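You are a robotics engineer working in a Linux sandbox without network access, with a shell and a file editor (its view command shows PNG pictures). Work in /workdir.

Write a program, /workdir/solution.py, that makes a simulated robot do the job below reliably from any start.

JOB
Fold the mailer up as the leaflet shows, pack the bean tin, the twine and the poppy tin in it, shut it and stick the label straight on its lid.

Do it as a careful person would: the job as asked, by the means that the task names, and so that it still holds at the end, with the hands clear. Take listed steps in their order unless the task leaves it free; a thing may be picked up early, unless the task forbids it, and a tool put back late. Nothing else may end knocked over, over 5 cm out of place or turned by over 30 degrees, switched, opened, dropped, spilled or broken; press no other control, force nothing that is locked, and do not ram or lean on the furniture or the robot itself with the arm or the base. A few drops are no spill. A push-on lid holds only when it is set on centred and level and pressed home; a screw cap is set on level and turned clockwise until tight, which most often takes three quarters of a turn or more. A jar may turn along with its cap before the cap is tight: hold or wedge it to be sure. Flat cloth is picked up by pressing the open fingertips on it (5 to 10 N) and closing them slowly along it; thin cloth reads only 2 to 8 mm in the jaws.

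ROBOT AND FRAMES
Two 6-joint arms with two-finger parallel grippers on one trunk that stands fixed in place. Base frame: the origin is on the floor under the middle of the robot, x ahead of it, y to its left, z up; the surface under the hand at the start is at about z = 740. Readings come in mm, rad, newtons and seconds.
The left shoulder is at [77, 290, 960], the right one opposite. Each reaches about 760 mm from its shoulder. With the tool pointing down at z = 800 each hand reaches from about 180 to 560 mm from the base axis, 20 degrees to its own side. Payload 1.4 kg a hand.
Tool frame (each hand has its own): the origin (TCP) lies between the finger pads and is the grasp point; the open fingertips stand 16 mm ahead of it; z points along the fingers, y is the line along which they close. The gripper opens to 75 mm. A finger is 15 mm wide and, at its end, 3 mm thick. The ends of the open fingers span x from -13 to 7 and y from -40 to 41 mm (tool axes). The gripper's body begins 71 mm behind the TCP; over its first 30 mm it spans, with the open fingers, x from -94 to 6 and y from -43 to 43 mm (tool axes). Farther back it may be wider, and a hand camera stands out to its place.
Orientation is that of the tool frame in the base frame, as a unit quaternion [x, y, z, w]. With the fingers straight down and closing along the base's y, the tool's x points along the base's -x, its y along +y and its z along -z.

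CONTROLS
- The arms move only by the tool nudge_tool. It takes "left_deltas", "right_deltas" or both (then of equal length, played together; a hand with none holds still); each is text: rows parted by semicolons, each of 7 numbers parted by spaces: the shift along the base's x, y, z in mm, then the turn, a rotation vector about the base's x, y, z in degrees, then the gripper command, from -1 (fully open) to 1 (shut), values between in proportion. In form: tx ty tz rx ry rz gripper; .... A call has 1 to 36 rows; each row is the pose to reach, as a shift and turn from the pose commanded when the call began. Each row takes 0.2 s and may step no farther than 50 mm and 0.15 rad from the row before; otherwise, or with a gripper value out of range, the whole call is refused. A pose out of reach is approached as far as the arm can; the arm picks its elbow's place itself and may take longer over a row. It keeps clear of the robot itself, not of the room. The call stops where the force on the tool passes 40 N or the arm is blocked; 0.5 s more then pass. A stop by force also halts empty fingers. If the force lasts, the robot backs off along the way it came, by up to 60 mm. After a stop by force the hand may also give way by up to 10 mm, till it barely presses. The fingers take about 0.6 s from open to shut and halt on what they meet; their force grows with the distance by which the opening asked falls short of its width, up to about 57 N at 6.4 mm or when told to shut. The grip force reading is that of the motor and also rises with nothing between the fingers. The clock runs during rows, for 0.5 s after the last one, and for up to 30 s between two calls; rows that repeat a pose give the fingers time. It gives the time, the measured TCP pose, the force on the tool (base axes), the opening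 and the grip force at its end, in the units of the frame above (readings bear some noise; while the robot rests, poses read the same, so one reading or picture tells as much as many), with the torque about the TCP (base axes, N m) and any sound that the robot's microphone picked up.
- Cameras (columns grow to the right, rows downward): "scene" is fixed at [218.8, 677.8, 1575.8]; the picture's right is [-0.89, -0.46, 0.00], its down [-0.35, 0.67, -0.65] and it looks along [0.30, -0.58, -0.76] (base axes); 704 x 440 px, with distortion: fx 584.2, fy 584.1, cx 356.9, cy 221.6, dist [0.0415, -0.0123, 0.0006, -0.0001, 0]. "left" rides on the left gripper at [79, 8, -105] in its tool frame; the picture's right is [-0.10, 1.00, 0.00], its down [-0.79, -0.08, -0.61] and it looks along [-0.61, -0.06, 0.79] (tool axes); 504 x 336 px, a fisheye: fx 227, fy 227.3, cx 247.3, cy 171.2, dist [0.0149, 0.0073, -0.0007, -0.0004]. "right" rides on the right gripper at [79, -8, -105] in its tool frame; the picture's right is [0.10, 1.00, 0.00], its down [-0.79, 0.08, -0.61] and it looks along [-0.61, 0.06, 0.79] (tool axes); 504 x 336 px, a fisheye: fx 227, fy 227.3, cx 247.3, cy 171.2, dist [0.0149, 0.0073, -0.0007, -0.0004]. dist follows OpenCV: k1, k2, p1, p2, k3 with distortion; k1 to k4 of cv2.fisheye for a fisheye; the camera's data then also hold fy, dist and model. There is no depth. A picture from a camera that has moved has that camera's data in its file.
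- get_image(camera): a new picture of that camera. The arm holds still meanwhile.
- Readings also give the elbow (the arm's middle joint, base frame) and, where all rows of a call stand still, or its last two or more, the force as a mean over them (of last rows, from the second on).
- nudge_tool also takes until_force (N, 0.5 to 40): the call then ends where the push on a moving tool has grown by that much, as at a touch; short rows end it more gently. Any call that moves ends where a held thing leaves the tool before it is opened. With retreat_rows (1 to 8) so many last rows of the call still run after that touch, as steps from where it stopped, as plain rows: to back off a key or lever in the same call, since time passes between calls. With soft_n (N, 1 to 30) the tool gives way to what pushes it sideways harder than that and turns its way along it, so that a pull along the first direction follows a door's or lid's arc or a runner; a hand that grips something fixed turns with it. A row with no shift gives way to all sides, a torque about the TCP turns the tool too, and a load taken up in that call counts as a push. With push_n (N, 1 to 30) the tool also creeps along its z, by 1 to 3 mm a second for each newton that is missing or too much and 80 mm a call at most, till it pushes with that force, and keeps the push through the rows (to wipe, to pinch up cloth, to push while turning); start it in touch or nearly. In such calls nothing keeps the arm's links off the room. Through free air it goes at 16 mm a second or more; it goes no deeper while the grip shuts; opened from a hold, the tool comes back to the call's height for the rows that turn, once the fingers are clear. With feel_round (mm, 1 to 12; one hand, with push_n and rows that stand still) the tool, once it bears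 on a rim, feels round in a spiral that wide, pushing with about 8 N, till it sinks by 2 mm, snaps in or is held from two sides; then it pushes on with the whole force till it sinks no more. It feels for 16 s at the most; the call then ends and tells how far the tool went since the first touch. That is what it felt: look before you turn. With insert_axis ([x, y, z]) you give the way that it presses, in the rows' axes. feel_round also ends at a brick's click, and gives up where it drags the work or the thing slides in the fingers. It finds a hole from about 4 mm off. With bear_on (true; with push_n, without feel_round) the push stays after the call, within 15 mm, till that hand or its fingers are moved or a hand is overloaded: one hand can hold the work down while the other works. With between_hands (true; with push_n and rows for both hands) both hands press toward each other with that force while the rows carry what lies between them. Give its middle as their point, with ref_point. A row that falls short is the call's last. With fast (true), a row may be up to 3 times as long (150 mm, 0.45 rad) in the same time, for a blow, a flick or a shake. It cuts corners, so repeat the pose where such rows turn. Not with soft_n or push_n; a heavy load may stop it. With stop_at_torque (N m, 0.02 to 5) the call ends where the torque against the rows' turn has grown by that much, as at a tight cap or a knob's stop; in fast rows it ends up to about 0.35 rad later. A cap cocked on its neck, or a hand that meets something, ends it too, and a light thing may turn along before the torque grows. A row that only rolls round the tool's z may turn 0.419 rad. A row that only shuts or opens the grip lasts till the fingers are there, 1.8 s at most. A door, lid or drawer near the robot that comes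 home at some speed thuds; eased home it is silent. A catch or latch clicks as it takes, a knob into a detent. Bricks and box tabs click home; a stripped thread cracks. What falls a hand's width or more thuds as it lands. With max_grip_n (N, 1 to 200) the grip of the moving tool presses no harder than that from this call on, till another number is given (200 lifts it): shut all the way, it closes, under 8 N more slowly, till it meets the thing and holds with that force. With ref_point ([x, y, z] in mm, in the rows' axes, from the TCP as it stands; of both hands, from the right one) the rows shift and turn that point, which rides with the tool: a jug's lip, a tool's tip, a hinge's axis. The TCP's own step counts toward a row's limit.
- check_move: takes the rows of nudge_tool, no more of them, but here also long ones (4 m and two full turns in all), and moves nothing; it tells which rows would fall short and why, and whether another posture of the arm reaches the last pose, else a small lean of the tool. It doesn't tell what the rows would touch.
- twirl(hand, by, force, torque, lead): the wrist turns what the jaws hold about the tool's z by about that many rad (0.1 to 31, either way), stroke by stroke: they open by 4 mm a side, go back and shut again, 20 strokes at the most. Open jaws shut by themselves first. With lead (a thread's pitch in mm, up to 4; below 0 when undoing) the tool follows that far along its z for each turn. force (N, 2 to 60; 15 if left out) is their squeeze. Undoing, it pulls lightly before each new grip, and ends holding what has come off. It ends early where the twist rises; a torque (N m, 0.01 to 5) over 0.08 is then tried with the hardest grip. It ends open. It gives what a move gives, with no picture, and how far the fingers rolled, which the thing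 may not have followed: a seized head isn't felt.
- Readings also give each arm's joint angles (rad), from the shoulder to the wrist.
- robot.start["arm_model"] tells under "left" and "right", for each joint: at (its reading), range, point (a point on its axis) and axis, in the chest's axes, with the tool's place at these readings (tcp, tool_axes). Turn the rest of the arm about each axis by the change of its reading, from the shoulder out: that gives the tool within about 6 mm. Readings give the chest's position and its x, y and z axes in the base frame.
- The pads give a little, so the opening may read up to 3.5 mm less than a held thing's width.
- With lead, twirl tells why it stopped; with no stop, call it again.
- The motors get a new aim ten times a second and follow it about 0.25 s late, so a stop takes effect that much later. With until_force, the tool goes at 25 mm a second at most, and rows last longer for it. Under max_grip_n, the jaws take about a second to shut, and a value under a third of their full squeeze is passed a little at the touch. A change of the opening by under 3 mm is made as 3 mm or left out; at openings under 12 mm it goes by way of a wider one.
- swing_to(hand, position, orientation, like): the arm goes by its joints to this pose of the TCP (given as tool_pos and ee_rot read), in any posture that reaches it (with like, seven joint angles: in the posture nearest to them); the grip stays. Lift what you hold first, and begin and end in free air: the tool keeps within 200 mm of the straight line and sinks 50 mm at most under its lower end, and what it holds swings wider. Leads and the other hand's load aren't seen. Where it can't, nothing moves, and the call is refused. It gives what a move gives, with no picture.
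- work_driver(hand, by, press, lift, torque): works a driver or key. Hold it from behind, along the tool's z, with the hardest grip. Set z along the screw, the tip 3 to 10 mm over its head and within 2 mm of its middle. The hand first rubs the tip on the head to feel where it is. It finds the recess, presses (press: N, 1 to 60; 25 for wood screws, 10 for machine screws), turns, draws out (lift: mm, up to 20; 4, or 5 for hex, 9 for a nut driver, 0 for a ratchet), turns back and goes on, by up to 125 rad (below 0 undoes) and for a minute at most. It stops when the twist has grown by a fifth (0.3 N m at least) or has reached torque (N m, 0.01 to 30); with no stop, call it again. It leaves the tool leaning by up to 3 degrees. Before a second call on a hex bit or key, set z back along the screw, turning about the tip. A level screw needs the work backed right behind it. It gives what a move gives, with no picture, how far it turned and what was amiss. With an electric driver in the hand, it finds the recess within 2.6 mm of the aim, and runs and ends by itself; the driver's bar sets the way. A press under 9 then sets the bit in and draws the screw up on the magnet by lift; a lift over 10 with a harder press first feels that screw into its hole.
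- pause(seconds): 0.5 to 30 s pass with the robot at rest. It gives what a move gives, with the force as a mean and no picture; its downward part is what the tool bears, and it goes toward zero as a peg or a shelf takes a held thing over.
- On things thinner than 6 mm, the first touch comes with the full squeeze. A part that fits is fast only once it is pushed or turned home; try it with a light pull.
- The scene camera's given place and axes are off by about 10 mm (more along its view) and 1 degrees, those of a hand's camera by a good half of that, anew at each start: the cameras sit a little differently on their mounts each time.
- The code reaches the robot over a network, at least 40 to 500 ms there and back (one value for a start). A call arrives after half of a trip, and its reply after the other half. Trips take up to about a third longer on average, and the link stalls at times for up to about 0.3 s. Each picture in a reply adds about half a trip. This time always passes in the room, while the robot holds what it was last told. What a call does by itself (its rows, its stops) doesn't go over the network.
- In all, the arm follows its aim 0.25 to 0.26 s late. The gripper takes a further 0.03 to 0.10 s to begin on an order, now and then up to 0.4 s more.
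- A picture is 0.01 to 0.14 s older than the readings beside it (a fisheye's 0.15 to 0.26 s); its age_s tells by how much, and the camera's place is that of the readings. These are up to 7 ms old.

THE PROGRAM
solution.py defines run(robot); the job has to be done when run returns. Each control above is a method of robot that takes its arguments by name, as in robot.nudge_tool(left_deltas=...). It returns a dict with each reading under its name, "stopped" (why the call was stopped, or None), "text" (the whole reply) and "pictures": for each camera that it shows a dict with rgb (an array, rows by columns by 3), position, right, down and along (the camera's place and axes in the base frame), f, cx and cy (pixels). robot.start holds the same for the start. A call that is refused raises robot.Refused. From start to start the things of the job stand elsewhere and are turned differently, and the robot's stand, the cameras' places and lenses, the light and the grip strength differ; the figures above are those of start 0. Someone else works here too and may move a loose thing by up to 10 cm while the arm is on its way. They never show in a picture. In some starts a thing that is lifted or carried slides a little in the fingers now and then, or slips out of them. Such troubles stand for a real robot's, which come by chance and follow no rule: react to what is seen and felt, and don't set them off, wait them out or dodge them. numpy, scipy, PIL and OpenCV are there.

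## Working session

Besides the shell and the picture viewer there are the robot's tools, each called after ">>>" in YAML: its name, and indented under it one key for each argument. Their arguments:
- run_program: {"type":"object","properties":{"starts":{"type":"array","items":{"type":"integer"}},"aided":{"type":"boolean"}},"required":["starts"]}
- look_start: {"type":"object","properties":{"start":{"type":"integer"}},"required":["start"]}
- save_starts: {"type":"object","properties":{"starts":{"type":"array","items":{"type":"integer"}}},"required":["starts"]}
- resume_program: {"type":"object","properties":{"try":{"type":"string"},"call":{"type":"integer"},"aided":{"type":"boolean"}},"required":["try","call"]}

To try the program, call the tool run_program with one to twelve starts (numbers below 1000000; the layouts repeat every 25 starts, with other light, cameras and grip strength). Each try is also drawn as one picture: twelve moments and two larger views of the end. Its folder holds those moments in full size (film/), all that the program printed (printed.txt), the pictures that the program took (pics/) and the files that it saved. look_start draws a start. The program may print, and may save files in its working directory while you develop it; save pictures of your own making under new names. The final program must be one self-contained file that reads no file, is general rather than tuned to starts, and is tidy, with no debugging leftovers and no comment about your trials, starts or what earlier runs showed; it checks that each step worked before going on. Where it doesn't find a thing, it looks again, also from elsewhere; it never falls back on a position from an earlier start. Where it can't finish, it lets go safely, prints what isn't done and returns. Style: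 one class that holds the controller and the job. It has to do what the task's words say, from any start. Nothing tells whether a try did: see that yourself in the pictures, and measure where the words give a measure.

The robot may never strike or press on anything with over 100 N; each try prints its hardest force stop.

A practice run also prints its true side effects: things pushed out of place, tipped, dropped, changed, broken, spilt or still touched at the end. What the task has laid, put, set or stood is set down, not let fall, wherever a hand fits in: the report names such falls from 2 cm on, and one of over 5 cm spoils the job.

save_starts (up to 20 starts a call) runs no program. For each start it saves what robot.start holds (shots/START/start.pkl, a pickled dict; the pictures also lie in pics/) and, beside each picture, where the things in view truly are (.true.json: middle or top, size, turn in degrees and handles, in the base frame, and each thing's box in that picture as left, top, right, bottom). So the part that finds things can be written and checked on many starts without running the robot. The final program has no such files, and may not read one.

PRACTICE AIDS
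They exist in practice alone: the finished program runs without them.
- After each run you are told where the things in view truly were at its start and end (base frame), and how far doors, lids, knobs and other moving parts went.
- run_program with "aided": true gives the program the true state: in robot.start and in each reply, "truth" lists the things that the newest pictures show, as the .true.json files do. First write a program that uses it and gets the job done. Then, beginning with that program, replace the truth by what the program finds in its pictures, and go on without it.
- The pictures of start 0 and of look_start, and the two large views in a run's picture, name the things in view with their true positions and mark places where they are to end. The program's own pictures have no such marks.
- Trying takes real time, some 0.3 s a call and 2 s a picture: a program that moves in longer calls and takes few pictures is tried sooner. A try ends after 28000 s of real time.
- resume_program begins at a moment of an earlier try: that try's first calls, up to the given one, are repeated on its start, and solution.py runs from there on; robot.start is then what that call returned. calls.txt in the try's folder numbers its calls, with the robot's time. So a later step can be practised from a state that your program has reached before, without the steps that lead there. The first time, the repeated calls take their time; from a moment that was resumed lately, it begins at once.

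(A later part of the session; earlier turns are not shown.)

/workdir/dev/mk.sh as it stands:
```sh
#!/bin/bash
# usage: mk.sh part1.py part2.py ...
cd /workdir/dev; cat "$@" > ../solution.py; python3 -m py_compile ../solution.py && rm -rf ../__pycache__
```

```bash
cd /workdir/src; cat p6_fold.py
```

```text
    # ------------------------------------------------------------ making room

    def prepare(self):
        """Calibrate, find everything, clear the goods away and bring the blank before the robot."""
        self.survey_table(self.calibrate({'right': 12}))
        for name in (*GOODS, 'label'):
            self.find(name)
        self.feeder_side = self.footprint('label')[:, 1].min()
        self.work_x = min(392, self.table.near + 112) if self.table.near > 235 else min(375, self.table.far - 328)
        self.work_y = np.clip(self.feeder_side - 285, -60, 0)
        swept = [np.add(HAND_ROOM, [x, self.work_y]) for x in (self.work_x, 400)]
        for state in np.linspace(self.state, flat_state(self.work_x, self.work_y, 0), 12):
            swept += panel_outlines(state)
        self.park('left')
        self.clear_away(swept)
        self.rise('right', 150)
        self.look('right', LOW_VIEW)
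        self.bring(self.work_x, self.work_y, LOW_VIEW)
        self.calibrate({'right': 12, 'left': 22})
        self.fly('left', *HIGH_VIEW)

    def plan_drag(self, x, y):
        """Where a fingertip on the card has to start and end; friction under the card decides how it turns."""
        origin, axes = self.site('left')
        flat = self.angle('back') < 8
        centre, spin = np.array([62 if self.angle('back') < 45 else 20, 0, 0]), -wrapped(self.angle('yaw'))
        wanted = np.r_[([x, y, 0] + centre - origin - axes @ centre)[:2], 250 * np.radians(spin)]
        spots = [(along, across, 3) for along in (-40, 0, 40) for across in range(-220, 151, 30) if abs(across) < 165 or self.angle('right inner') < 8]
        spots = spots + [(along, across, 3) for along in (100, 170) for across in (-60, 0)] if flat else [spot for spot in spots if spot[0] < -20]
        plans = []
        for spot in spots:
            lever = np.cross(UP, yawed(spin / 2) @ axes @ (spot - centre))[:2]
            rate = lever / (lever @ lever + 180 ** 2)
            response = np.vstack([np.eye(2) - np.outer(lever, rate), 250 * rate])
            slide = np.linalg.lstsq(response, wanted, rcond=None)[0]
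            start = origin + axes @ spot
            end = start + np.r_[slide + 6 * unit(slide), 0]
            pitch, turn = reaching('right', [start + 60 * UP, end + 60 * UP])
            state, turned = self.state.copy(), np.degrees(rate @ slide)
            state[:2], state[5] = (end + yawed(turned) @ (origin - start))[:2], state[5] + turned
            jam = max(0, np.vstack(panel_outlines(state))[:, 0].max() - self.table.far) if flat else 0
            if min(start[0], end[0]) > max(280, self.table.near + 25):
                plans.append((np.linalg.norm(response @ slide - wanted) + pitch + 3 * jam, len(plans), start, end, turn, state))
        return min(plans)[2:]

    def bring(self, x, y, stance):
        """Slide the unfolded mailer to a place, square to the robot."""
        def there():
            return abs(self.angle('x') - x) < 9 and abs(self.angle('y') - y) < 16 and abs(wrapped(self.angle('yaw'))) < 3.5

        def drag(_):
            start, end, turn, state = self.plan_drag(x, y)
            spin = state[5] - self.state[5]
            turn = yawed(-spin / 2) @ turn
            self.travel('right', start + 90 * UP, turn, 0)
            self.glide('right', dict(tip=start + 9 * UP, pace=20), dict(tip=start, pace=4))
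            self.slide('right', end, yawed(spin) @ turn, 11)
            self.rise('right', 100)
            self.state = state
            self.look('right', stance)

        self.until('the mailer cannot be brought into place', there, drag, 7)

    def carry(self, hand, x, y, yaw, press):
        """Move the mailer along with the hand that is on it."""
        tip, turn = self.arms[hand].goal
        spin = np.clip(wrapped(yaw - self.angle('yaw')), -40, 40)
        goal = np.r_[x, y, self.angle('z')] + yawed(spin) @ (tip - self.state[:3])
        self.glide(hand, dict(load=(0.35 * unit(goal - tip) - UP) * press, rows=2),
                   dict(tip=goal, turn=yawed(spin) @ turn, pace=12), dict(load=-press * UP, rows=2))
        self.expect(dict(x=x, y=y, yaw=self.angle('yaw') + spin))

    # ------------------------------------------------------------ breaking the creases

    def prise(self, hand, edge, inward, lean, top, length, spare):
        """Turn a flat panel up with one finger outside its free edge and the other pressing on its crease."""
        inward, edge, upright = np.r_[inward, 0.], np.r_[edge, 0.], leaning(lean)
        axis, half = np.cross(UP, inward), FULL_GAP / 2

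        def load(angle, arm, force, moment=0):
            push = -force * unit(UP - 0.3 * about(axis, angle) @ upright[:, 2])
            return dict(push=push, twist=np.cross(about(axis, angle) @ inward * arm / 1000, push) + axis * moment)

        def turned(foot, arm, angle, **more):
            """The hand tilted about a point on its closing line, `arm` inward of its middle."""
            return step(foot - about(axis, angle) @ inward * arm, about(axis, angle) @ upright, **more)

        def tilt():
            closing = self.site(hand)[1].T @ self.pose(hand)[1][:, 1]
            return -np.degrees(np.arcsin(closing[2] * np.sign(closing @ inward)))

        def closing_line(arm):
            return self.where(hand) + about(axis, tilt()) @ inward * arm

        overhangs = self.waypoint(hand, edge)['tip'][0] < self.table.near - 4
        foot, arm = (edge + inward * 70, half) if overhangs else (edge - inward * spare, -half)
        self.fly(hand, turned(foot, arm, -9)['at'] + 70 * UP, about(axis, -9) @ upright, FULL_GAP)
        self.move(hand, turned(foot + 22 * UP, arm, -9), turned(foot + 12 * UP, arm, -9, pace=4))
        foot -= 0.5 * (closing_line(arm) - foot) * [1, 1, 0]
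        self.move(hand, turned(foot - 3 * UP, arm, -9, pace=3))
        if overhangs:
            self.anchor(hand, turned=True)
            self.move(hand, step(**load(0, half, 20), rows=2), step(gap=52, rows=2), max_grip_n=14)
        else:
            foot = closing_line(arm) - UP
            foot += inward * ((edge - foot) @ inward + 14)
            self.move(hand, step(**load(0, arm, 4), rows=2))
            for push, press in ((3, 4), (4.5, 3), (5.5, 1.5), (6.5, 0)):
                if (closing_line(arm) - edge) @ inward < 9:
                    self.move(hand, turned(foot, arm, -9, pace=4, push=push * inward - press * UP, twist=load(0, arm, 4)['twist']))
            foot, slope = closing_line(arm), -4.5
            self.anchor(hand, turned=True)
            self.move(hand, step(**load(0, arm, 10), rows=2), turned(foot, arm, slope, **load(0, -15, 20), rows=5))
            for k in range(6):
                slope += np.clip(0.7 * k - 3.3 - tilt(), 0.3, 1.5)
                self.move(hand, turned(foot + inward * 1.5 * (k + 1), arm, slope, **load(0, min(10 * k, 20), 20), rows=2),
                          step(gap=71.5 - 3.2 * k), max_grip_n=14)
                if self.reading[hand + '_grip_force'] > 9:
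                    break
        start, gap = tilt(), self.opening(hand)
        self.anchor(hand, turned=True)
        arm = max(gap, length) - gap / 2
        foot = closing_line(arm)
        self.move(hand, turned(foot, arm, start, **load(start, 0.8 * arm, 20), gap=max(0, gap - 15)),
                  *(turned(foot, arm, angle, **load(angle, arm, 20 - angle / 11, 0.15), rows=2 if angle == 3 else 1)
                    for angle in (3, *np.linspace(8, top, int(top / 5.5)))), wait(2), max_grip_n=12)
        self.move(hand, step(gap=FULL_GAP), max_grip_n=200)
        self.move(hand, step(push=NO_PUSH, rows=2), turned(foot + 22 * UP, arm, top - 8), turned(foot + 110 * UP, arm, 0, pace=25))

    def break_crease(self, hand, crease, edge, inward, lean, top, length):
        def act(attempt):
            self.prise(hand, edge, inward, lean, top, length, (6.5, 9, 4)[attempt % 3])
            self.look(hand, LOW_VIEW, {crease: (-4, 40), **({'base': (0, 28)} if crease == 'back' else {})})

        self.until(f'the {crease} crease is not broken', lambda: self.angle(crease) > 9, act, 8)

    def break_creases(self):
        """Lift the edges off the table a little, so that a finger can get under them."""
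        self.look('right', LOW_VIEW)
        self.break_crease('right', 'front', (-134.3, 40), (1, 0), (0, 24, -90), 46, 73)
        for hand in ('right', 'left'):
            self.fly(OTHER[hand], *HIGH_VIEW)
            self.break_crease(hand, hand + ' inner', (0, STRIP_END), (0, -1), (14, 0, 0), 50, 70.5)
        self.fly('left', *HIGH_VIEW)
        self.break_crease('right', 'back', (131.4, 123), (-1, 0), (0, -5, -90), 62, 70)

    # ------------------------------------------------------------ front and back walls

    def behind_back_wall(self, angle, radius, off, lean, push=1., slide=0., y=62):
        """The step that puts the fingertips behind the back wall or the lid, this far from the bottom crease."""
        turn, shift = panel('back', back=angle)
        return step(turn @ [WALL_X + radius, y, -off] + shift, lean, push=turn @ [-slide, 0, push], pace=20)

    def reach_behind_lid(self, hand):
        """Bring the fingertips behind the tuck flap; gives the angle at which they stand."""
        if self.angle('back') < 50:
            self.fly(hand, (200, 250, 150), (25, 45, 0), 0)
            self.move(hand, step((262, 135, 62), (30, 62, 0), pace=25), step((270, 110, 42), (30, 65, 0)), step((274, 62, 38)))
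            return 0
        self.fly(hand, (30, 230, 220), (15, 45, 0), 0)
        self.move(hand, self.behind_back_wall(50, 215, 25, (20, 55, 10), 0, y=150),
                  self.behind_back_wall(50, 215, 25, (20, 66, 10), 0))
        return 50

    def fold_back_wall(self, attempt):
        """Card springs back by half, so the wall is pressed nearly flat on the base."""
        hand, behind = 'right', self.behind_back_wall
        start = self.reach_behind_lid(hand)
        self.move(hand, *(one for angle, off, lean in BACK_SWEEP if angle > start for one in (behind(angle, 215, off, lean), wait(2))))
        self.move(hand, *(one for values in BACK_PRESS for one in (behind(*values), wait(3))))
        self.move(hand, behind(*BACK_PRESS[-1][:4], BACK_PRESS[-1][4] + 2 * attempt), wait(5 + 5 * attempt))
        self.move(hand, *(behind(*values) for values in BACK_RELEASE), step((120, 170, 260), (15, 45, 0), pace=25))
        self.expect({'back': 86, 'base': 0, 'left back_ear': -20, 'right back_ear': -20})
        self.look(hand, HIGH_VIEW, {'back': (0, 100), 'lid': (-10, 30)})

    def fold_front_wall(self, attempt):
        """Hook the wall with one finger and fold it well past upright."""
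        hand, y, lean = 'right', 15, (np.interp(self.angle('x'), [345, 360], [4, 12]), 20, -82)

        def hooked(angle, share=1.):
            gap = np.interp(angle, [30, 75], [FULL_GAP, 42])
            at = (on_panel('front', [-134.3, y, 0], front=angle) + [4, 0, -17] if angle < 80
                  else on_panel('front', [-119, y, -1.5], front=angle))
            push = (panel('front', front=angle)[0][:, 2] * np.interp(angle, [100, 140], [2.2, 3.2 + attempt])
                    + [np.interp(angle, [40, 80], [1.5, 0]), 0, 0])
            return step(at, (np.interp(angle, [75, 115], [lean[0], 22]), *lean[1:]), gap=gap, finger=-gap / 2, push=share * push)

        start = self.angle('front') if self.angle('front') > 40 else 0
        self.fly(hand, (-90, 150, 200), (10, 20, -70), FULL_GAP)
        if start:
            self.fly(hand, (-135, y, 110), lean, finger=-37.5)
            self.move(hand, step((-135, y, 45), finger=-37.5))
        else:
            self.fly(hand, (-145, y, 70), lean, finger=-37.5)
            self.move(hand, step((-145, y, 15), finger=-37.5), step((-145, y, 5), finger=-37.5, pace=4), wait(2),
                      step((-128, y, 5), finger=-37.5, push=(2.5, 0, 0), rows=4), wait(2))
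        self.move(hand, *(one for angle in (30, 45, 60, 75, 95, 115, 130) if angle > start - 15
                          for one in (hooked(angle), wait(3))), wait(10))
        self.move(hand, *(hooked(angle, 0) for angle in (115, 100, 85)), step((-112, y, 55), lean, gap=60, finger=-30),
                  step((-115, y, 110), finger=-30, pace=20))
        self.fly(hand, (-90, 150, 200), (10, 20, -70))
        self.expect({'front': 66})
        self.look(hand, HIGH_VIEW, {'front': (0, 100)})

    def raise_front_wall(self):
        """The other hand holds the base in line with the push; anywhere else the mailer would turn about it."""
        self.hold_down('left', (32, 20), (-18, 18, -90), 14, 0, 130)
        self.expect({'base': 0})
        self.look('right', HIGH_VIEW, {'back': (0, 40)})
        self.until('the front wall does not stand', lambda: self.angle('front') > 54, self.fold_front_wall)
        self.rise('left', 150)

    def raise_back_wall(self):
        """The other hand holds the end of the side strip, where the lid passes clear of it."""
        self.fly('left', (-30, 215, 150), (10, 15, 0), 52)
        self.hold_down('left', (-6, 198), (8, 12, 0), 18, 52, 100)
        self.expect({'left inner': 0})
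        self.look('right', HIGH_VIEW, {'back': (0, 40)})
        self.until('the back wall does not stand', lambda: self.angle('back') > 81, self.fold_back_wall)
        self.rise('left', 100)
        self.expect({'left inner': 13})
        self.fly('left', *HIGH_VIEW)

    def hold_front_wall(self, hand, y=None):
        """Hold the mailer by its front wall, and that wall upright, at a place where the other arm reaches all round."""
        top = on_panel('front', [-128, 55, 0], front=self.angle('front'))[0]
        x, y = 388, self.work_y if y is None else y

        def there():
            return abs(self.angle('x') - x) < 12 and abs(self.angle('y') - y) < 20 and abs(wrapped(self.angle('yaw'))) < 4

        def carry(_):
            self.carry(hand, x, y, 0, 3)
            self.bear_down(hand, 12)
            self.look(OTHER[hand])

        self.fly(hand, (-70, 190, 170), (0, 15, -80), 50)
        self.fly(hand, (top, 55, 115), (0, 20, -90))
        self.move(hand, step((top, 55, 52), pace=12), step((-WALL_X, 55, 48), pace=5, gap=0), wait(4), max_grip_n=40)
        self.anchor(hand)
        self.bear_down(hand, 12)
        self.expect({'front': 90})
        self.look(OTHER[hand], HIGH_VIEW, {'front': (50, 100)})
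        self.until('the mailer cannot be slid into place', there, carry)

    def release_front_wall(self, hand, unsure=None):
        self.move(hand, step(push=NO_PUSH, rows=2), step(gap=55, rows=4), max_grip_n=200)
        self.rise(hand, 125)
        self.look(hand, HIGH_VIEW, {'front': (50, 100), **(unsure or {})})

    # ------------------------------------------------------------ ears

    def fold_ear(self, hand, wall):
        """Sweep an ear round, low down, till it nearly lies on its wall."""
        ear, sign, stand = wall + '_ear', 1 if wall == 'back' else -1, self.angle(wall)
        first = self.angle(f'{hand} {ear}') if self.angle(f'{hand} {ear}') > 10 else min(-8, self.angle(f'{hand} {ear}'))
        path = [(first, *EAR_SWEEP[wall][0][1:]), *(one for one in EAR_SWEEP[wall] if one[0] > first)]

        def against(angle, off, lean, push=1.8):
            turn, shift = panel(ear, **{wall: stand, ear: angle})
            radius = WALL_X + np.interp(angle, [30, 120], [16, 26])
            return step(turn @ [sign * radius, 132, -off] + shift, lean, push=turn[:, 2] * push)

        start = against(min(first, 0), path[0][1] + (20 if wall == 'back' else 12), None)['at']
        self.fly(hand, (-30, 220, 170), (10, 20, 0), 0)
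        self.fly(hand, start + [0, 70, 50], path[0][2])
        self.move(hand, step(start + [0, 45, 5], pace=15), step(start), wait(2))
        self.move(hand, *(one for values in path for one in (against(*values), wait(3))), wait(8))
        out = against(75, 16, None)['at']
        self.move(hand, *(against(*values, 0) for values in EAR_SWEEP[wall][-2:2:-1]), step(out),
                  step(out - 80 * leaning(EAR_SWEEP[wall][3][2])[:, 2], pace=20),
                  step((-30, 200, 170), (10, 20, EAR_SWEEP[wall][3][2][2]), pace=30))
        self.expect({f'{hand} {ear}': 88})
        self.look(hand, HIGH_VIEW, {f'{hand} {ear}': (-30, 110), wall: (55, 100)})

    def fold_ears(self):
        for hand in ('left', 'right'):
            self.hold_front_wall(OTHER[hand])
            for wall in ('front', 'back'):
                self.until(f'the {hand} {wall} ear is not in', lambda: self.angle(f'{hand} {wall}_ear') > 55,
                           lambda _: self.fold_ear(hand, wall))
            if hand == 'left':
                self.release_front_wall('right')

    def square_back_wall(self, hand):
        """Nudge the back wall upright; a side wall only rolls over ears that stand square."""
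        def nudge(attempt):
            behind = self.behind_back_wall
            self.reach_behind_lid(hand)
            self.move(hand, *(behind(angle, 215, off, lean, 1 + attempt / 2) for angle, off, lean in BACK_SWEEP[2:5]), wait(3))
            self.move(hand, behind(80, 215, 16, (10, 62, 10), 0), behind(65, 215, 20, (15, 65, 15), 0),
                      behind(65, 239, 20, (15, 50, 10), 0, y=150))
            self.look(hand, HIGH_VIEW, {'back': (60, 100), 'lid': (-10, 30)})

        self.until('the back wall leans out', lambda: self.angle('back') > 84, nudge)

    # ------------------------------------------------------------ side walls

    def raise_strip(self, hand):
        """Hook the strip by its end and swing it up, which sets the side wall's bottom crease."""
        def swung(angle, lean=None, push=0.):
            return step(on_panel('outer', [ROLL_X, 233, 0], outer=angle), lean, pace=10 if push else 20,
                        push=panel('outer', outer=angle)[0][:, 2] * push - [0, bool(push) and angle < 30, 0])

        self.fly(hand, (ROLL_X, 262, 60), (5, 35, 0), 0)
        self.move(hand, step((ROLL_X, 260, 15)), step((ROLL_X, 258, 3), pace=4), step((ROLL_X, 240, 3), push=(0, -2, 0), rows=4))
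        self.move(hand, *(swung(angle, (5 + angle / 9, 35 - angle / 9, 0), 0.8) for angle in (8, 20, 35, 50, 65, 80, 95, 110)), wait(3))
        self.move(hand, *(swung(angle) for angle in (90, 70, 50)), step((ROLL_X, 230, 90), (10, 55, 0), pace=20))
        self.expect({hand + ' outer': 44, hand + ' inner': 19})

    def roll_strip(self, hand):
        """Iron the strip over the ears with the pad of the outer finger, top crease first."""
        def ironing(outer, top, inner, radius, lean, gap, push, drag=0.5, off=2):
            turn, shift = panel('inner', outer=outer, top=top, inner=inner)
            return step(turn @ [ROLL_X, INNER_Y + radius, -off] + shift, (np.interp(lean, [25, 55], [20, 12]), lean, 0),
                        gap=gap, finger=-gap / 2, push=push * (turn[:, 2] + drag * turn[:, 1]))

        self.move(hand, ironing(43, 1, 25, 15, 55, 10, 0, off=25))
        self.move(hand, *(one for values in ROLL_PATH for one in (ironing(*values), wait(3))))

    def seat_strip(self, hand):
        """Squeeze the rolled wall and pull its inner side down; True once the tabs have clicked into the base.

        Tabs that stand on the base jam there, so the hand tilts as it squeezes and lifts the inner side over it.
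        """
        self.clicks = 0
        for _ in range(7):
            self.move(hand, step((ROLL_X, 95.5, 32), (20, 3, 0), push=(0, 0, -2), rows=3), step(gap=0, rows=3), max_grip_n=14)
            if self.opening(hand) > 12:
                self.move(hand, step((ROLL_X, 96, 34), (20, 13, 0), push=NO_PUSH, rows=6), wait(2), max_grip_n=35)
            if self.opening(hand) < 15:
                for one, grip in ((step((ROLL_X, 95.5, 28), (20, 0, 0), push=(0, 0, -20), rows=8), 14), (wait(5), 200), (wait(5), 12)):
                    if self.clicks < 2:
                        self.move(hand, one, max_grip_n=grip)
            self.move(hand, step(push=NO_PUSH, rows=2), step(gap=30, rows=3), max_grip_n=200)
            if self.clicks:
                break
        self.move(hand, step((ROLL_X - 10, 95.5, 120), pace=20))
        return self.clicks > 0

    def roll_wall(self, hand):
        def act(_):
            self.square_back_wall(hand)
            self.fly(hand, (-30, 220, 170), (10, 20, 0), 0)
            if self.angle(hand + ' outer') < 30:
                self.raise_strip(hand)
            self.roll_strip(hand)
            rolled = {f'{hand} {crease}': angle for crease, angle in ROLLED.items()}
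            if self.seat_strip(hand):
                self.locked = {**self.locked, **rolled}
            else:
                self.expect(rolled)
                self.look(hand, HIGH_VIEW, {hand + ' outer': (30, 92), hand + ' inner': (20, 110), hand + ' top': (0, 95)})

        self.until(f'the {hand} wall is not rolled', lambda: hand + ' outer' in self.locked, act)

    def roll_right_wall(self):
        self.roll_wall('right')
        self.fly('right', *HIGH_VIEW)
        self.release_front_wall('left')

    def roll_left_wall(self):
        self.hold_front_wall('right', min(self.work_y, self.feeder_side - 360))
        self.roll_wall('left')
        self.locked = {**self.locked, 'front': 90, 'back': 89.5}
        self.fly('left', *HIGH_VIEW)
        self.carry('right', 390, -35, 0, 3)
        self.release_front_wall('right')
```

```bash
cd /workdir/src; cat hooks.py x3.py mk.sh show.sh; cat p4_see.py
```

```text
# ================================================================ DEV ONLY
import pickle, glob, os, time, threading, _thread, traceback
np.set_printoptions(precision=1, suppress=True, linewidth=200)
def dbg(*a):
    with open('dbg.txt', 'a') as f: print(*a, file=f)
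def watchdog(sec):
    def stop():
        _thread.interrupt_main(); time.sleep(30); os._exit(1)
    t = threading.Timer(sec, stop); t.daemon = True; t.start()
TRUE = {'front wall': 'front', 'back wall': 'back', 'lid': 'lid', 'tuck flap': 'tuck'}
for _h in HANDS:
    TRUE.update({f'{_h} {a}': f'{_h} {b}' for a, b in (('front ear', 'front_ear'), ('back ear', 'back_ear'), ('lid wing', 'wing'), ('outer wall', 'outer'), ('wall top', 'top'), ('inner wall', 'inner'))})
def short(k): return k.replace('left ', 'L').replace('right ', 'R').replace('front_ear', 'fe').replace('back_ear', 'be')
class Spy:
    def __init__(s, robot, n): s.robot = robot; s.n = n; s.Refused = robot.Refused; s.start = robot.start; s.job = None; s.pics = 0
    def __getattr__(s, k):
        f = getattr(s.robot, k)
        def g(**kw):
            s.n += 1; r = f(**kw); s.job.note(r); s.pics += k == 'get_image'
            ex = [l for l in r['text'].split('\n') if not l.startswith(('time', 'left_', 'right_', 'chest', 'left joints', 'right joints', 'stops so', 'picture', 'truth'))]
            if k != 'get_image' and (ex or r['stopped']): dbg('   >>', s.n, str(ex)[:260])
            return r
        return g
class Dev(MailerJob):
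    verbose = True; locked = {}; reviving = False; detail = (); quiet = ('prise', 'slide', 'pick', 'clear_away', 'hover'); correct = True
    def __init__(s, robot):
        s.truth = {}; s.fresh = {}; s.said = {}; s.gauge = None; s.views = []; s.looks = []; s.note(robot.start)
        super().__init__(Spy(robot, 0)); s.robot.job = s
    def __getstate__(s): return {k: v for k, v in s.__dict__.items() if k not in ('robot', 'views', 'looks', 'reading')}
    def keep(s, name=None):
        s.calls = s.robot.n; os.makedirs('st', exist_ok=True); pickle.dump(s.__getstate__(), open(f'st/{name or s.calls}.pkl', 'wb'))
    def mark(s, name): s.keep(name); dbg('MARK', name, 'call', s.robot.n, 'real %.0f' % (time.time() - T0))
    def note(s, r):
        T = {t['name']: t for t in r.get('truth', [])}; s.truth.update(T); s.fresh = {TRUE[k[7:]]: t['now'] for k, t in T.items() if k[7:] in TRUE}
        m = T.get('mailer')
        if m:
            B = yawed(m['yaw'] + 90)
            for w, kids in (('back', ('lid', 'left back ear', 'right back ear')), ('front', ('left front ear', 'right front ear'))):
                for k in kids:
                    t = T.get('mailer ' + k)
                    if t and w not in s.fresh and m['tilt'] < 3:
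                        if k == 'lid': v = B.T @ (np.array(t['pivot']) - m['centre']) - [61.3, 0, 0]
                        else: v = B.T @ t['axis']; v = v * np.sign(v[2] + 1e-6) * [1 if w == 'back' else -1, 1, 1]
                        if v[2] > 0.1: s.fresh[w] = np.degrees(np.arctan2(v[2], v[0]))
            s.fresh.update(x=m['centre'][0], y=m['centre'][1], yaw=wrapped(m['yaw'] + 90), tilt=m['tilt'])
            if s.gauge is not None:
                p = s.mine(m['centre']); s.fresh.update(x=p[0], y=p[1], yaw=s.fresh['yaw'] + s.gauge[2])
    def mine(s, p): return yawed(s.gauge[2]) @ (np.array(p, float) - s.gauge[0]) + s.gauge[1] if s.gauge is not None else np.array(p, float)
    def changes(s):
        a = {k: round(v) for k, v in s.fresh.items() if abs(v - s.said.get(k, 0)) > 1.6}; s.said.update(a)
        return ' '.join('%s=%d' % (short(k), v) for k, v in a.items())
    def play(s, hand, plan, **o):
        ok = super().play(hand, plan, **o); s.keep(); tag = [f.name for f in traceback.extract_stack() if f.name not in ('play', 'glide', 'move', 'sweep', 'travel', 'fly', '<lambda>', '<genexpr>', 'insist', 'play2')][-1]
        if s.verbose and tag not in ('calibrate_hand', 'go_aside') + s.quiet:
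            c = s.changes(); axes = s.site(hand)[1]; e = axes.T @ (s.pose(hand)[0] - s.arms[hand].goal[0])
            if c or tag in s.detail or not (tag in ('look', 'rise') or np.linalg.norm(e) < 7):
                dbg(s.robot.n, tag, hand[0], np.round(s.where(hand)), 'err', np.round(e), 'op %.0f' % s.opening(hand), *(['F', np.round(axes.T @ s.reading[hand + '_force'])] if np.abs(s.arms[hand].load[:3]).max() > 6 else []), *(['tilt %.1f gf %.0f' % (np.degrees(np.arcsin(s.pose(hand)[1][2, 1])), s.reading[hand + '_grip_force'])] if tag == 'prise' else []), c)
        if s.fresh.get('tilt', 0) > 50: raise RuntimeError('tipped')
        return ok
    def see(s, camera):
        v = super().see(camera); v.index = s.robot.pics - 1
        s.views.append(dict({k: getattr(v, k) for k in ('camera', 'lens', 'eye', 'axes', 'doubt', 'arms', 'given', 'index')}, cast=s.casts[camera], call=s.robot.n, fresh=dict(s.fresh), state=s.state.copy(),
                            things={k: (s.mine(t['centre']), t['yaw'] + (s.gauge[2] if s.gauge else 0), t['tilt']) for k, t in s.truth.items() if k in (*GOODS, 'label')}))
        s.keep(); return v
    def learn(s, view):
        ok = super().learn(view)
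        if not ok: dbg('  learn failed', s.robot.n, view.camera)
        return ok
    def calibrate(s, counts):
        v = super().calibrate(counts); m = s.truth.get('mailer')
        dbg('calibrated', {c: '%.1f' % np.mean([np.sum(s.misfit(k, s.calibration) ** 2) / 6 for k in s.sights if k.camera == c] or [0]) for c in UNKNOWNS}, s.state[[0, 1, 5]], m and (m['centre'], m['yaw'] + 90))
        for h in HANDS: dbg('   ', h, 'lag', s.arms[h].lag * 1e3, 'bias', s.arms[h].bias * 1e3, 'foot', s.errors(h)[30:33], 'cam', s.errors(h)[6:9])
        if m:
            a = np.array(s.truth['mailer left inner wall']['pivot']) - s.truth['mailer right inner wall']['pivot'] if all(f'mailer {h} inner wall' in s.truth for h in HANDS) else level(m['yaw'] + 180)
            yaw = heading(a) - 90; yaw = yaw if abs(wrapped(yaw - m['yaw'] - 90)) < 0.7 else m['yaw'] + 90
            s.gauge = np.r_[m['centre'][:2], 0], np.r_[s.state[:2], 0], wrapped(s.state[5] - yaw)
        return v
    def survey_table(s, view): super().survey_table(view); dbg(s.table)
    def spot(s, view, name):
        f = super().spot(view, name); t = s.truth.get(name)
        dbg(s.robot.n, 'spot', name, view.camera, f and (f.place[:2], round(f.yaw), round(f.miss, 1)), 'err', f and t and ((f.place - s.mine(t['centre']))[:2], round(wrapped(f.yaw - t['yaw'] - (90 if name == 'label' else 0), 180)))); return f
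    def estimate(s, views, unsure):
        fit = super().estimate(views, unsure); s.last = Record(found=fit.found, share=fit.share, spread=fit.spread)
        s.looks.append(dict(views=[v.index for v in views], unsure=unsure, locked=dict(s.locked), prior=s.state.copy(), fit=fit.state.copy(), fresh=dict(s.fresh))); return fit
    def look(s, hand, stance=HIGH_VIEW, unsure=None):
        try: super().look(hand, stance, unsure)
        except RuntimeError as e:
            dbg('LOOK FAILED', e)
            if not (s.correct and s.fresh): raise
        true = {}
        for v in s.views[-3:]: true.update(v['fresh'])
        bad = {k: s.angle(k) - v for k, v in true.items() if k in SLOT and abs(s.angle(k) - v) > (1.4 if k in ('x', 'y', 'yaw') else 2.5 if k in (unsure or ()) or k in ('front', 'back') else 6)}
        dbg(s.robot.n, 'LOOK', hand[0], '%d %.2f' % (s.last.found, s.last.share), ' '.join('%s=%.0f' % (short(k), s.angle(k)) for k in unsure or ()), '| off:', ' '.join('%s%+.0f' % (short(k), v) for k, v in bad.items()), '|', s.changes())
        if s.correct and true.get('tilt', 0) < 4: s.expect({k: true[k] for k, v in bad.items() if abs(v) > 4})
        s.keep()
    def stages(s):
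        def wrap(name, f):
            def g(): f(); s.mark(f.__name__)
            return name, g
        L = super().stages(); names = [f.__name__ for _, f in L]
        return [wrap(*a) for a in L[names.index(s.first) if s.first else 0:names.index(s.final) + 1 if s.final else None]]
    def save(s): pickle.dump((s.views, s.looks), open('log.pkl', 'wb'))
def begin(robot, state=None):
    global T0; T0 = time.time()
    if state is None: return Dev(robot)
    D = [pickle.load(open(glob.glob('/workdir/runs/%s*/st/%s.pkl' % tuple(one.split('/')))[0], 'rb')) for one in state.split('|')]
    d = Dev.__new__(Dev); d.__dict__.update(min(D, key=lambda k: sum(min(np.linalg.norm(k['arms'][h].sent[0] - robot.start[h + '_tool_pos']), np.linalg.norm(forward(h, k['arms'][h].joints)[0] - robot.start[h + '_tool_pos'])) for h in HANDS)))
    d.views = []; d.looks = []; d.robot = Spy(robot, d.calls); d.robot.job = d; d.reading = robot.start; return d
def go(robot, state=None, first=None, final=None, limit=2400, extra=None):
    watchdog(limit); d = begin(robot, state); d.first = first; d.final = final
    try: extra(d) if extra else d.work()
    except BaseException: dbg(traceback.format_exc()); print(traceback.format_exc()[-600:])
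    dbg('END', d.robot.n, 'real %.0f' % (time.time() - T0)); d.save()
def late(d):
    if not d.locked: d.locked = {'front': 90, 'back': 89.5, **{f'{h} {c}': a for h in HANDS for c, a in ROLLED.items()}}
    d.detail = ('fold_tuck', 'swing_lid_shut', 'peel_label', 'lay_label', 'put_in', 'enter')
    d.work()
#!/bin/bash
# mk.sh            -> final program
# mk.sh 'go(robot,...)' -> dev program
cd /workdir/src; cat p1_math.py p2_vision.py p3a_tables.py p3_control.py p4_see.py p5_goods.py p6_fold.py $(ls p7*.py p8*.py 2>/dev/null) p9_end.py > job.py
if [ -z "$1" ]; then cp job.py ../solution.py; else (cat job.py hooks.py; [ -n "$2" ] && cat "$2"; echo "def run(robot): $1") > ../solution.py; fi
python3 -m py_compile ../solution.py && rm -rf ../__pycache__
#!/bin/bash
# show.sh RUN [from-pattern] [width]
for d in /workdir/runs/$1*; do echo == $(basename $d); sed 's/np.float64//g; s/array//g; s/\. / /g; s/\.\]/]/g; s/\[ */[/g; s/  */ /g' $d/dbg.txt | awk -v pat="${2:-.}" '$0~pat{p=1} p' | cut -c1-${3:-160}; done
    # ------------------------------------------------------------ seeing

    def arm_spheres(self, hand):
        """Balls (x, y, z, radius) that cover an arm."""
        place, turn, points, _ = chain(hand, self.read_joints(hand)[0])
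        links = np.vstack([np.linspace(points[k], points[k + 1], 6) for k in (1, 2, 3)])
        half = self.opening(hand) / 2
        parts = np.array([(-44, 0, -140, 45), (-44, 0, -85, 62), (-20, 0, -35, 28 + half / 2), (0, half, 0, 16),
                          (0, -half, 0, 16), (85, 0, -113, 30), (35, 0, -116, 20)])
        return np.vstack([np.c_[links, np.full(len(links), 55)], np.c_[place + parts[:, :3] @ turn.T, parts[:, 3]]])

    def camera_pose(self, sight, calibration):
        values = calibration[UNKNOWNS[sight.camera]]
        if sight.camera == 'scene':
            return sight.given[0] + values[:3], rotation(values[3:]) @ sight.given[1]
        return hand_camera(sight.camera, values, *true_pose(sight.camera, values, *sight.given))

    def see(self, camera):
        """A new picture with its colour layers and the camera's pose."""
        picture = self.robot.get_image(camera=camera)['pictures'][camera]
        if self.casts.get(camera) is None:
            self.casts[camera] = colour_cast(picture['rgb'])
        view = Record(camera=camera, lens={key: picture[key] for key in ('model', 'dist', 'f', 'fy', 'cx', 'cy')},
                      **colour_layers(picture['rgb'], 0 if self.casts[camera] is None else self.casts[camera]))
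        if camera == 'scene':
            left, _, right = np.linalg.svd(np.column_stack([picture[key] for key in ('right', 'down', 'along')]))
            view.given, view.doubt = (np.array(picture['position'], float), left @ right), (1, 0.001)
        else:
            view.given = self.read_joints(camera)
            view.doubt = (4, 0.012) if self.arms[camera].load.any() else (1, 0.003)
        view.usable = usable_part(view)
        view.arms = np.vstack([self.arm_spheres(hand) for hand in HANDS if hand != camera])
        view.eye, view.axes = self.camera_pose(view, self.calibration)
        return view

    def angle(self, crease):
        return self.state[SLOT[crease]]

    def expect(self, angles):
        for crease, angle in angles.items():
            self.state[SLOT[crease]] = angle

    def estimate(self, views, unsure):
        """Fit the mailer to pictures; `unsure` gives the range of the creases that may have changed much."""
        state = self.state.copy()
        spread = np.r_[12, 12, 0.7, 0.6, 0.6, 4, 0.3, np.full(len(PARTS) - 1, 4.)]
        for crease in unsure:
            spread[SLOT[crease]] = 10
        for crease, angle in self.locked.items():
            state[SLOT[crease]], spread[SLOT[crease]] = angle, 0.2
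        for reaches in ((12, 7), (7, 4, 3)):
            for crease, (low, high) in unsure.items():
                trials = np.tile(state, (int((high - low) / 4) + 2, 1))
                trials[1:, SLOT[crease]] = np.linspace(low, high, len(trials) - 1)
                if crease == 'base':
                    trials[:, SLOT['back']] = np.maximum(trials[:, SLOT['back']], trials[:, SLOT['base']])
                often_hidden = crease.endswith(('ear', 'wing'))
                state = best_state(views, trials, 0.4 * often_hidden * np.abs(trials[:, SLOT[crease]] - self.angle(crease)))
            fit = fit_edges(views, state, spread, reaches)
            state = fit.state
        return fit

    def look(self, hand, stance=HIGH_VIEW, unsure=None):
        """Find the mailer's place and folds anew, if need be from elsewhere and all over the table."""
        unsure = {crease: span for crease, span in (unsure or {}).items() if crease not in self.locked}
        for where in (stance, FRONT_VIEW, HIGH_VIEW):
            self.fly(hand, *where)
            views = [self.see(camera) for camera in (hand, OTHER[hand], 'scene')]
            fit, known = self.estimate(views, unsure), self.state
            for view in (views[0], views[2]):
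                if fit.share < 0.55:
                    self.state = search_table(view, known, range(-60, 61, 5))
                    fit = max(fit, self.estimate(views, unsure), key=lambda one: one.found)
            self.state = known
            if fit.share >= 0.55 and fit.found > 40:
                self.state = fit.state
                return
        raise RuntimeError('the mailer cannot be made out')

    # ------------------------------------------------------------ calibration on the flat mailer

    def misfit(self, sight, calibration):
        """Weighted gap between where the model puts a camera and where its picture of the blank does."""
        x, y, yaw = calibration[sight.blank]
        eye, axes = self.camera_pose(sight, calibration)
        return sight.weight @ np.r_[eye - [x, y, 0] - yawed(yaw) @ sight.eye, rotvec(axes @ (yawed(yaw) @ sight.axes).T)]

    def measure_blank(self, view):
        """The camera's pose as the outline of the flat blank tells it."""
        view.doubt = 20, 0.08
        fit = fit_edges([view], self.state, np.zeros(len(SLOT)), (20, 14, 9, 5, 3, 3))
        if fit.share < 0.7:
            seen = search_table(view, self.state, range(-12, 13, 3))
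            turn = yawed(self.state[5] - seen[5])
            view.eye, view.axes = self.state[:3] + turn @ (view.eye - seen[:3]), turn @ view.axes
            fit = fit_edges([view], self.state, np.zeros(len(SLOT)), (20, 14, 9, 5, 3, 3))
        return fit

    def learn(self, view):
        """Add a picture of the flat blank to the calibration."""
        fit = self.measure_blank(view)
        if fit.share < 0.7 or fit.found < 60:
            return False
        view, back = corrected(view, fit.camera), yawed(-self.state[5])
        cover = fit.camera_cover + np.diag([0.4] * 3 + [0.0015] * 3) ** 2
        sight = Record(camera=view.camera, given=view.given, blank=len(self.guess) - np.array([3, 2, 1]),
                       eye=back @ (view.eye - [*self.state[:2], 0]), axes=back @ view.axes,
                       weight=np.linalg.cholesky(np.linalg.inv(cover)).T)
        sight.columns = np.r_[UNKNOWNS[view.camera], sight.blank]
        nudges = np.diag(self.guess_size)[sight.columns] / 100
        sight.slopes = np.column_stack([self.misfit(sight, self.calibration + nudge) - self.misfit(sight, self.calibration - nudge)
                                        for nudge in nudges]) * 50
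        self.sights.append(sight)
        self.adjust()
        return True

    def adjust(self):
        """Robust least squares over all sights for both arms, the scene camera and the blank's places."""
        for forgiving in (False, True):
            normal, pull = np.eye(len(self.guess)), (self.guess - self.calibration) / self.guess_size
            for sight in self.sights:
                misfit = self.misfit(sight, self.calibration)
                weight = 1 / (1 + misfit @ misfit / 60) if forgiving else 1
                normal[np.ix_(sight.columns, sight.columns)] += weight * sight.slopes.T @ sight.slopes
                pull[sight.columns] -= weight * sight.slopes.T @ misfit
            self.calibration = self.calibration + np.linalg.solve(normal, pull) * self.guess_size
        self.state = flat_state(*self.calibration[-3:])

    def safe_pose(self, hand, joints):
        """Whether the hand is well off the table, the label feeder, the leaflet and the trunk."""
        place, turn = forward(hand, joints)
        x, y, z = (place + HAND_CORNERS @ turn.T).T
        return bool(np.all((z > np.where((y > 160) | (x < 205), 885, 800)) & (x < 610)))

    def viewpoint(self, hand):
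        """Joint angles for a picture of the blank from a random side, safely reached."""
        centre, axes = self.site('left')
        for _ in range(3000):
            tip = centre + axes @ self.random.uniform((-60, -130, 65), (140, 130, 180))
            turn = yawed(heading(tip - shoulder(hand))) @ leaning(self.random.uniform((-8, -42, -105), (40, 42, 105)))
            joints, margin = inverse(hand, tip - turn @ TIP, turn)
            eye, camera = hand_camera(hand, np.zeros(42), tip, turn)
            x, y, _ = axes.T @ (eye + camera[:, 2] * (TABLE - eye[2]) / min(camera[2, 2], -0.1) - centre)
            if margin > 0.08 and camera[2, 2] < -0.55 and eye[2] > 860 and -60 < x < 240 and abs(y) < 150 and all(
                    self.safe_pose(hand, part) for part in np.linspace(self.arms[hand].joints, joints, 12)[1:]):
                return joints
        raise RuntimeError('there is no room to look at the mailer')

    def learn_friction(self, hand):
        """How far each joint trails its command in either direction."""
        arm = self.arms[hand]
        arm.trails.append((arm.motion, inverse(hand, *arm.sent)[0] - self.read_joints(hand)[0]))
        motions, trails = np.moveaxis(arm.trails, 0, -1)
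        low, high = (np.array([np.median([*trails[k][motions[k] * sign > 0.9], FRICTION_BIAS[k] + sign * FRICTION_LAG[k]])
                               for k in range(6)]) for sign in (-1, 1))
        arm.bias, arm.lag = (high + low) / 2, (high - low) / 2

    def find_blank(self):
        """The flat mailer as the scene camera sees it, with the arms out of the way."""
        for hand in ('right', 'left'):
            self.go_aside(hand)
        for _ in range(3):
            view = self.see('scene')
            view.doubt = view.doubt if self.sights else (15, 0.025)
            state = search_table(view, flat_state(400, 0, 0), range(-180, 180, 5))
            fit = fit_edges([view], state, np.r_[20, 20, 0, 0, 0, 5, np.zeros(len(PARTS))], (12, 8, 5, 3, 3))
            if fit.share > 0.6 and fit.found > 80:
                self.state = fit.state
                return view
        raise RuntimeError('the flat mailer is not found')

    def calibrate(self, counts):
        """Picture the flat blank from many sides; begin again if it is moved meanwhile."""
        view = self.find_blank()
        for _ in range(3):
            before = list(self.sights), self.guess, self.guess_size, self.calibration
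            place = self.state[[0, 1, 5]]
            self.guess, self.calibration = np.r_[self.guess, place], np.r_[self.calibration, place]
            self.guess_size = np.r_[self.guess_size, 50, 50, 5]
            self.learn(view)
            learnt = [self.calibrate_hand(hand, count) for hand, count in counts.items()]
            assumed = self.state
            view = self.find_blank()
            if all(learnt) and np.all(np.abs(self.state - assumed)[[0, 1, 5]] < (4, 4, 1.2)):
                return view
            self.sights, self.guess, self.guess_size, self.calibration = before
            view = self.find_blank()
        raise RuntimeError('the arms cannot be calibrated')

    def calibrate_hand(self, hand, count):
        self.park(OTHER[hand])
        self.travel(hand, [350, 130 * SIDE[hand], 940], leaning((0, 0, 0)), FULL_GAP)
        good = 0
        for _ in range(2 * count):
            if good < count:
                self.sweep(hand, self.viewpoint(hand))
                self.learn_friction(hand)
                good += self.learn(self.see(hand))
        self.travel(hand, [350, 130 * SIDE[hand], 960], leaning((0, 0, 0)))
        self.travel(hand, [300, 300 * SIDE[hand], 985], leaning((0, 0, 0)))
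        return good == count

    def survey_table(self, view):
        """The table's near and right edges, and how far it is free behind the mailer."""
        top = cv2.morphologyEx(np.uint8(from_above(view, view.wood | view.green) > 0.5), cv2.MORPH_CLOSE, np.ones((3, 3), np.uint8))
        regions = cv2.connectedComponents(top)[1]
        top = regions == np.bincount(regions[top > 0]).argmax()
        wood = top & (from_above(view, view.wood) > 0.5)
        x, y = map_points()[:, 0, 0], map_points()[0, :, 1]
        lane = top[x > 600][:, (y > -130) & (y < 60)]
        self.table = Record(near=x[np.argmax(wood.sum(1) > 12)], right=y[np.argmax(wood.sum(0) > 20)],
                            far=np.percentile(x[x > 600][lane.argmin(0)], 35) - MAP_CELL / 2)
```

```bash
cd /workdir; src/show.sh 079 "MARK shut" 220; ls runs/079*/ runs/079*/film; src/show.sh 079 "swing_lid" 200 | head -40
```

```text
== 079_start5
MARK shut call 625 real 542
627 spot label scene (([553.7, 355.7]), -27, (0.6)) err (([-0.1, -0.9]), 0)
632 LOOK r 752 0.89 | off: | 
635 carry r [20 10 76] err [-17 16 2] op 67 F [-5 7 12] 
636 rise r [2 -6 142] err [2 -6 3] op 66 lid=82
640 LOOK r 603 0.83 | off: | tuck=96
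643 carry r [19 11 75] err [-21 15 1] op 67 F [-6 7 12] lid=92 tuck=88
644 rise r [3 -5 143] err [3 -5 5] op 66 lid=82 tuck=97
648 LOOK r 610 0.83 | off: | 
651 carry r [19 11 75] err [-20 15 1] op 67 F [-6 7 14] lid=92 tuck=88
652 rise r [2 -6 143] err [2 -6 4] op 66 lid=82 tuck=96
656 LOOK r 614 0.84 | off: | 
659 carry r [20 11 76] err [-19 13 2] op 67 F [-5 5 14] lid=92 tuck=88
660 rise r [1 -6 144] err [1 -6 5] op 66 lid=82 tuck=97
664 LOOK r 605 0.82 | off: | 
END 668 real 652
runs/079_start5/:
calls.txt
dbg.txt
film
film.png
log.pkl
pics
printed.txt
solution.py
st

runs/079_start5/film:
00_620s.png
01_724s.png
02_809s.png
03_949s.png
04_1109s.png
05_1218s.png
06_1279s.png
07_1338s.png
08_1408s.png
09_1472s.png
10_1507s.png
11_1549s.png
== 079_start5
600 swing_lid_shut l [-31 117 278] err [-1 -3 -2] op 64 
601 swing_lid_shut l [59 -14 230] err [-2 0 -1] op 64 
602 swing_lid_shut l [55 -12 220] err [2 2 -2] op 64 tuck=57 lid=5
603 swing_lid_shut l [38 -12 199] err [0 2 5] op 61 tuck=84 lid=9
604 swing_lid_shut l [37 -12 192] err [3 2 10] op 54 tuck=99
605 swing_lid_shut l [33 -12 183] err [2 2 11] op 44 tuck=113
606 swing_lid_shut l [36 -15 159] err [1 -1 -1] op 33 tuck=142 lid=7 yaw=-4
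607 swing_lid_shut l [36 -15 159] err [1 -1 -1] op 33 
608 swing_lid_shut l [20 -15 158] err [-5 -1 -14] op 44 tuck=131 lid=9 tilt=2
609 swing_lid_shut l [-4 -12 146] err [7 2 4] op 44 lid=22 x=380 y=-26 tilt=0
610 swing_lid_shut l [-13 -13 139] err [6 1 9] op 44 lid=29
611 swing_lid_shut l [-23 -14 122] err [1 0 6] op 44 lid=41
612 swing_lid_shut l [-30 -15 102] err [-2 -1 -3] op 44 lid=56
613 swing_lid_shut l [-34 -14 91] err [-2 -0 -5] op 44 lid=65
614 swing_lid_shut l [-40 -16 96] err [5 -2 2] op 60 tuck=109 lid=61 y=-28
615 swing_lid_shut l [-45 -16 100] err [12 -2 5] op 75 tuck=106
616 swing_lid_shut l [-50 -16 91] err [12 -2 4] op 75 tuck=104 lid=71
617 swing_lid_shut l [-53 -15 78] err [12 -1 2] op 75 lid=84 tuck=95
618 swing_lid_shut l [-56 -15 71] err [10 -1 -3] op 75 lid=91 tuck=88
619 swing_lid_shut l [-57 -13 69] err [8 1 -4] op 75 F [2 -1 14] 
620 swing_lid_shut l [-45 -19 128] err [2 -5 3] op 75 
625 LOOK l 715 0.90 lid=88 tuck=90 | off: lid-4 x-2 y+2 | 
MARK shut call 625 real 542
627 spot label scene (([553.7, 355.7]), -27, (0.6)) err (([-0.1, -0.9]), 0)
632 LOOK r 752 0.89 | off: | 
635 carry r [20 10 76] err [-17 16 2] op 67 F [-5 7 12] 
636 rise r [2 -6 142] err [2 -6 3] op 66 lid=82
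640 LOOK r 603 0.83 | off: | tuck=96
643 carry r [19 11 75] err [-21 15 1] op 67 F [-6 7 12] lid=92 tuck=88
644 rise r [3 -5 143] err [3 -5 5] op 66 lid=82 tuck=97
648 LOOK r 610 0.83 | off: | 
651 carry r [19 11 75] err [-20 15 1] op 67 F [-6 7 14] lid=92 tuck=88
652 rise r [2 -6 143] err [2 -6 4] op 66 lid=82 tuck=96
656 LOOK r 614 0.84 | off: | 
659 carry r [20 11 76] err [-19 13 2] op 67 F [-5 5 14] lid=92 tuck=88
660 rise r [1 -6 144] err [1 -6 5] op 66 lid=82 tuck=97
664 LOOK r 605 0.82 | off: | 
END 668 real 652
```

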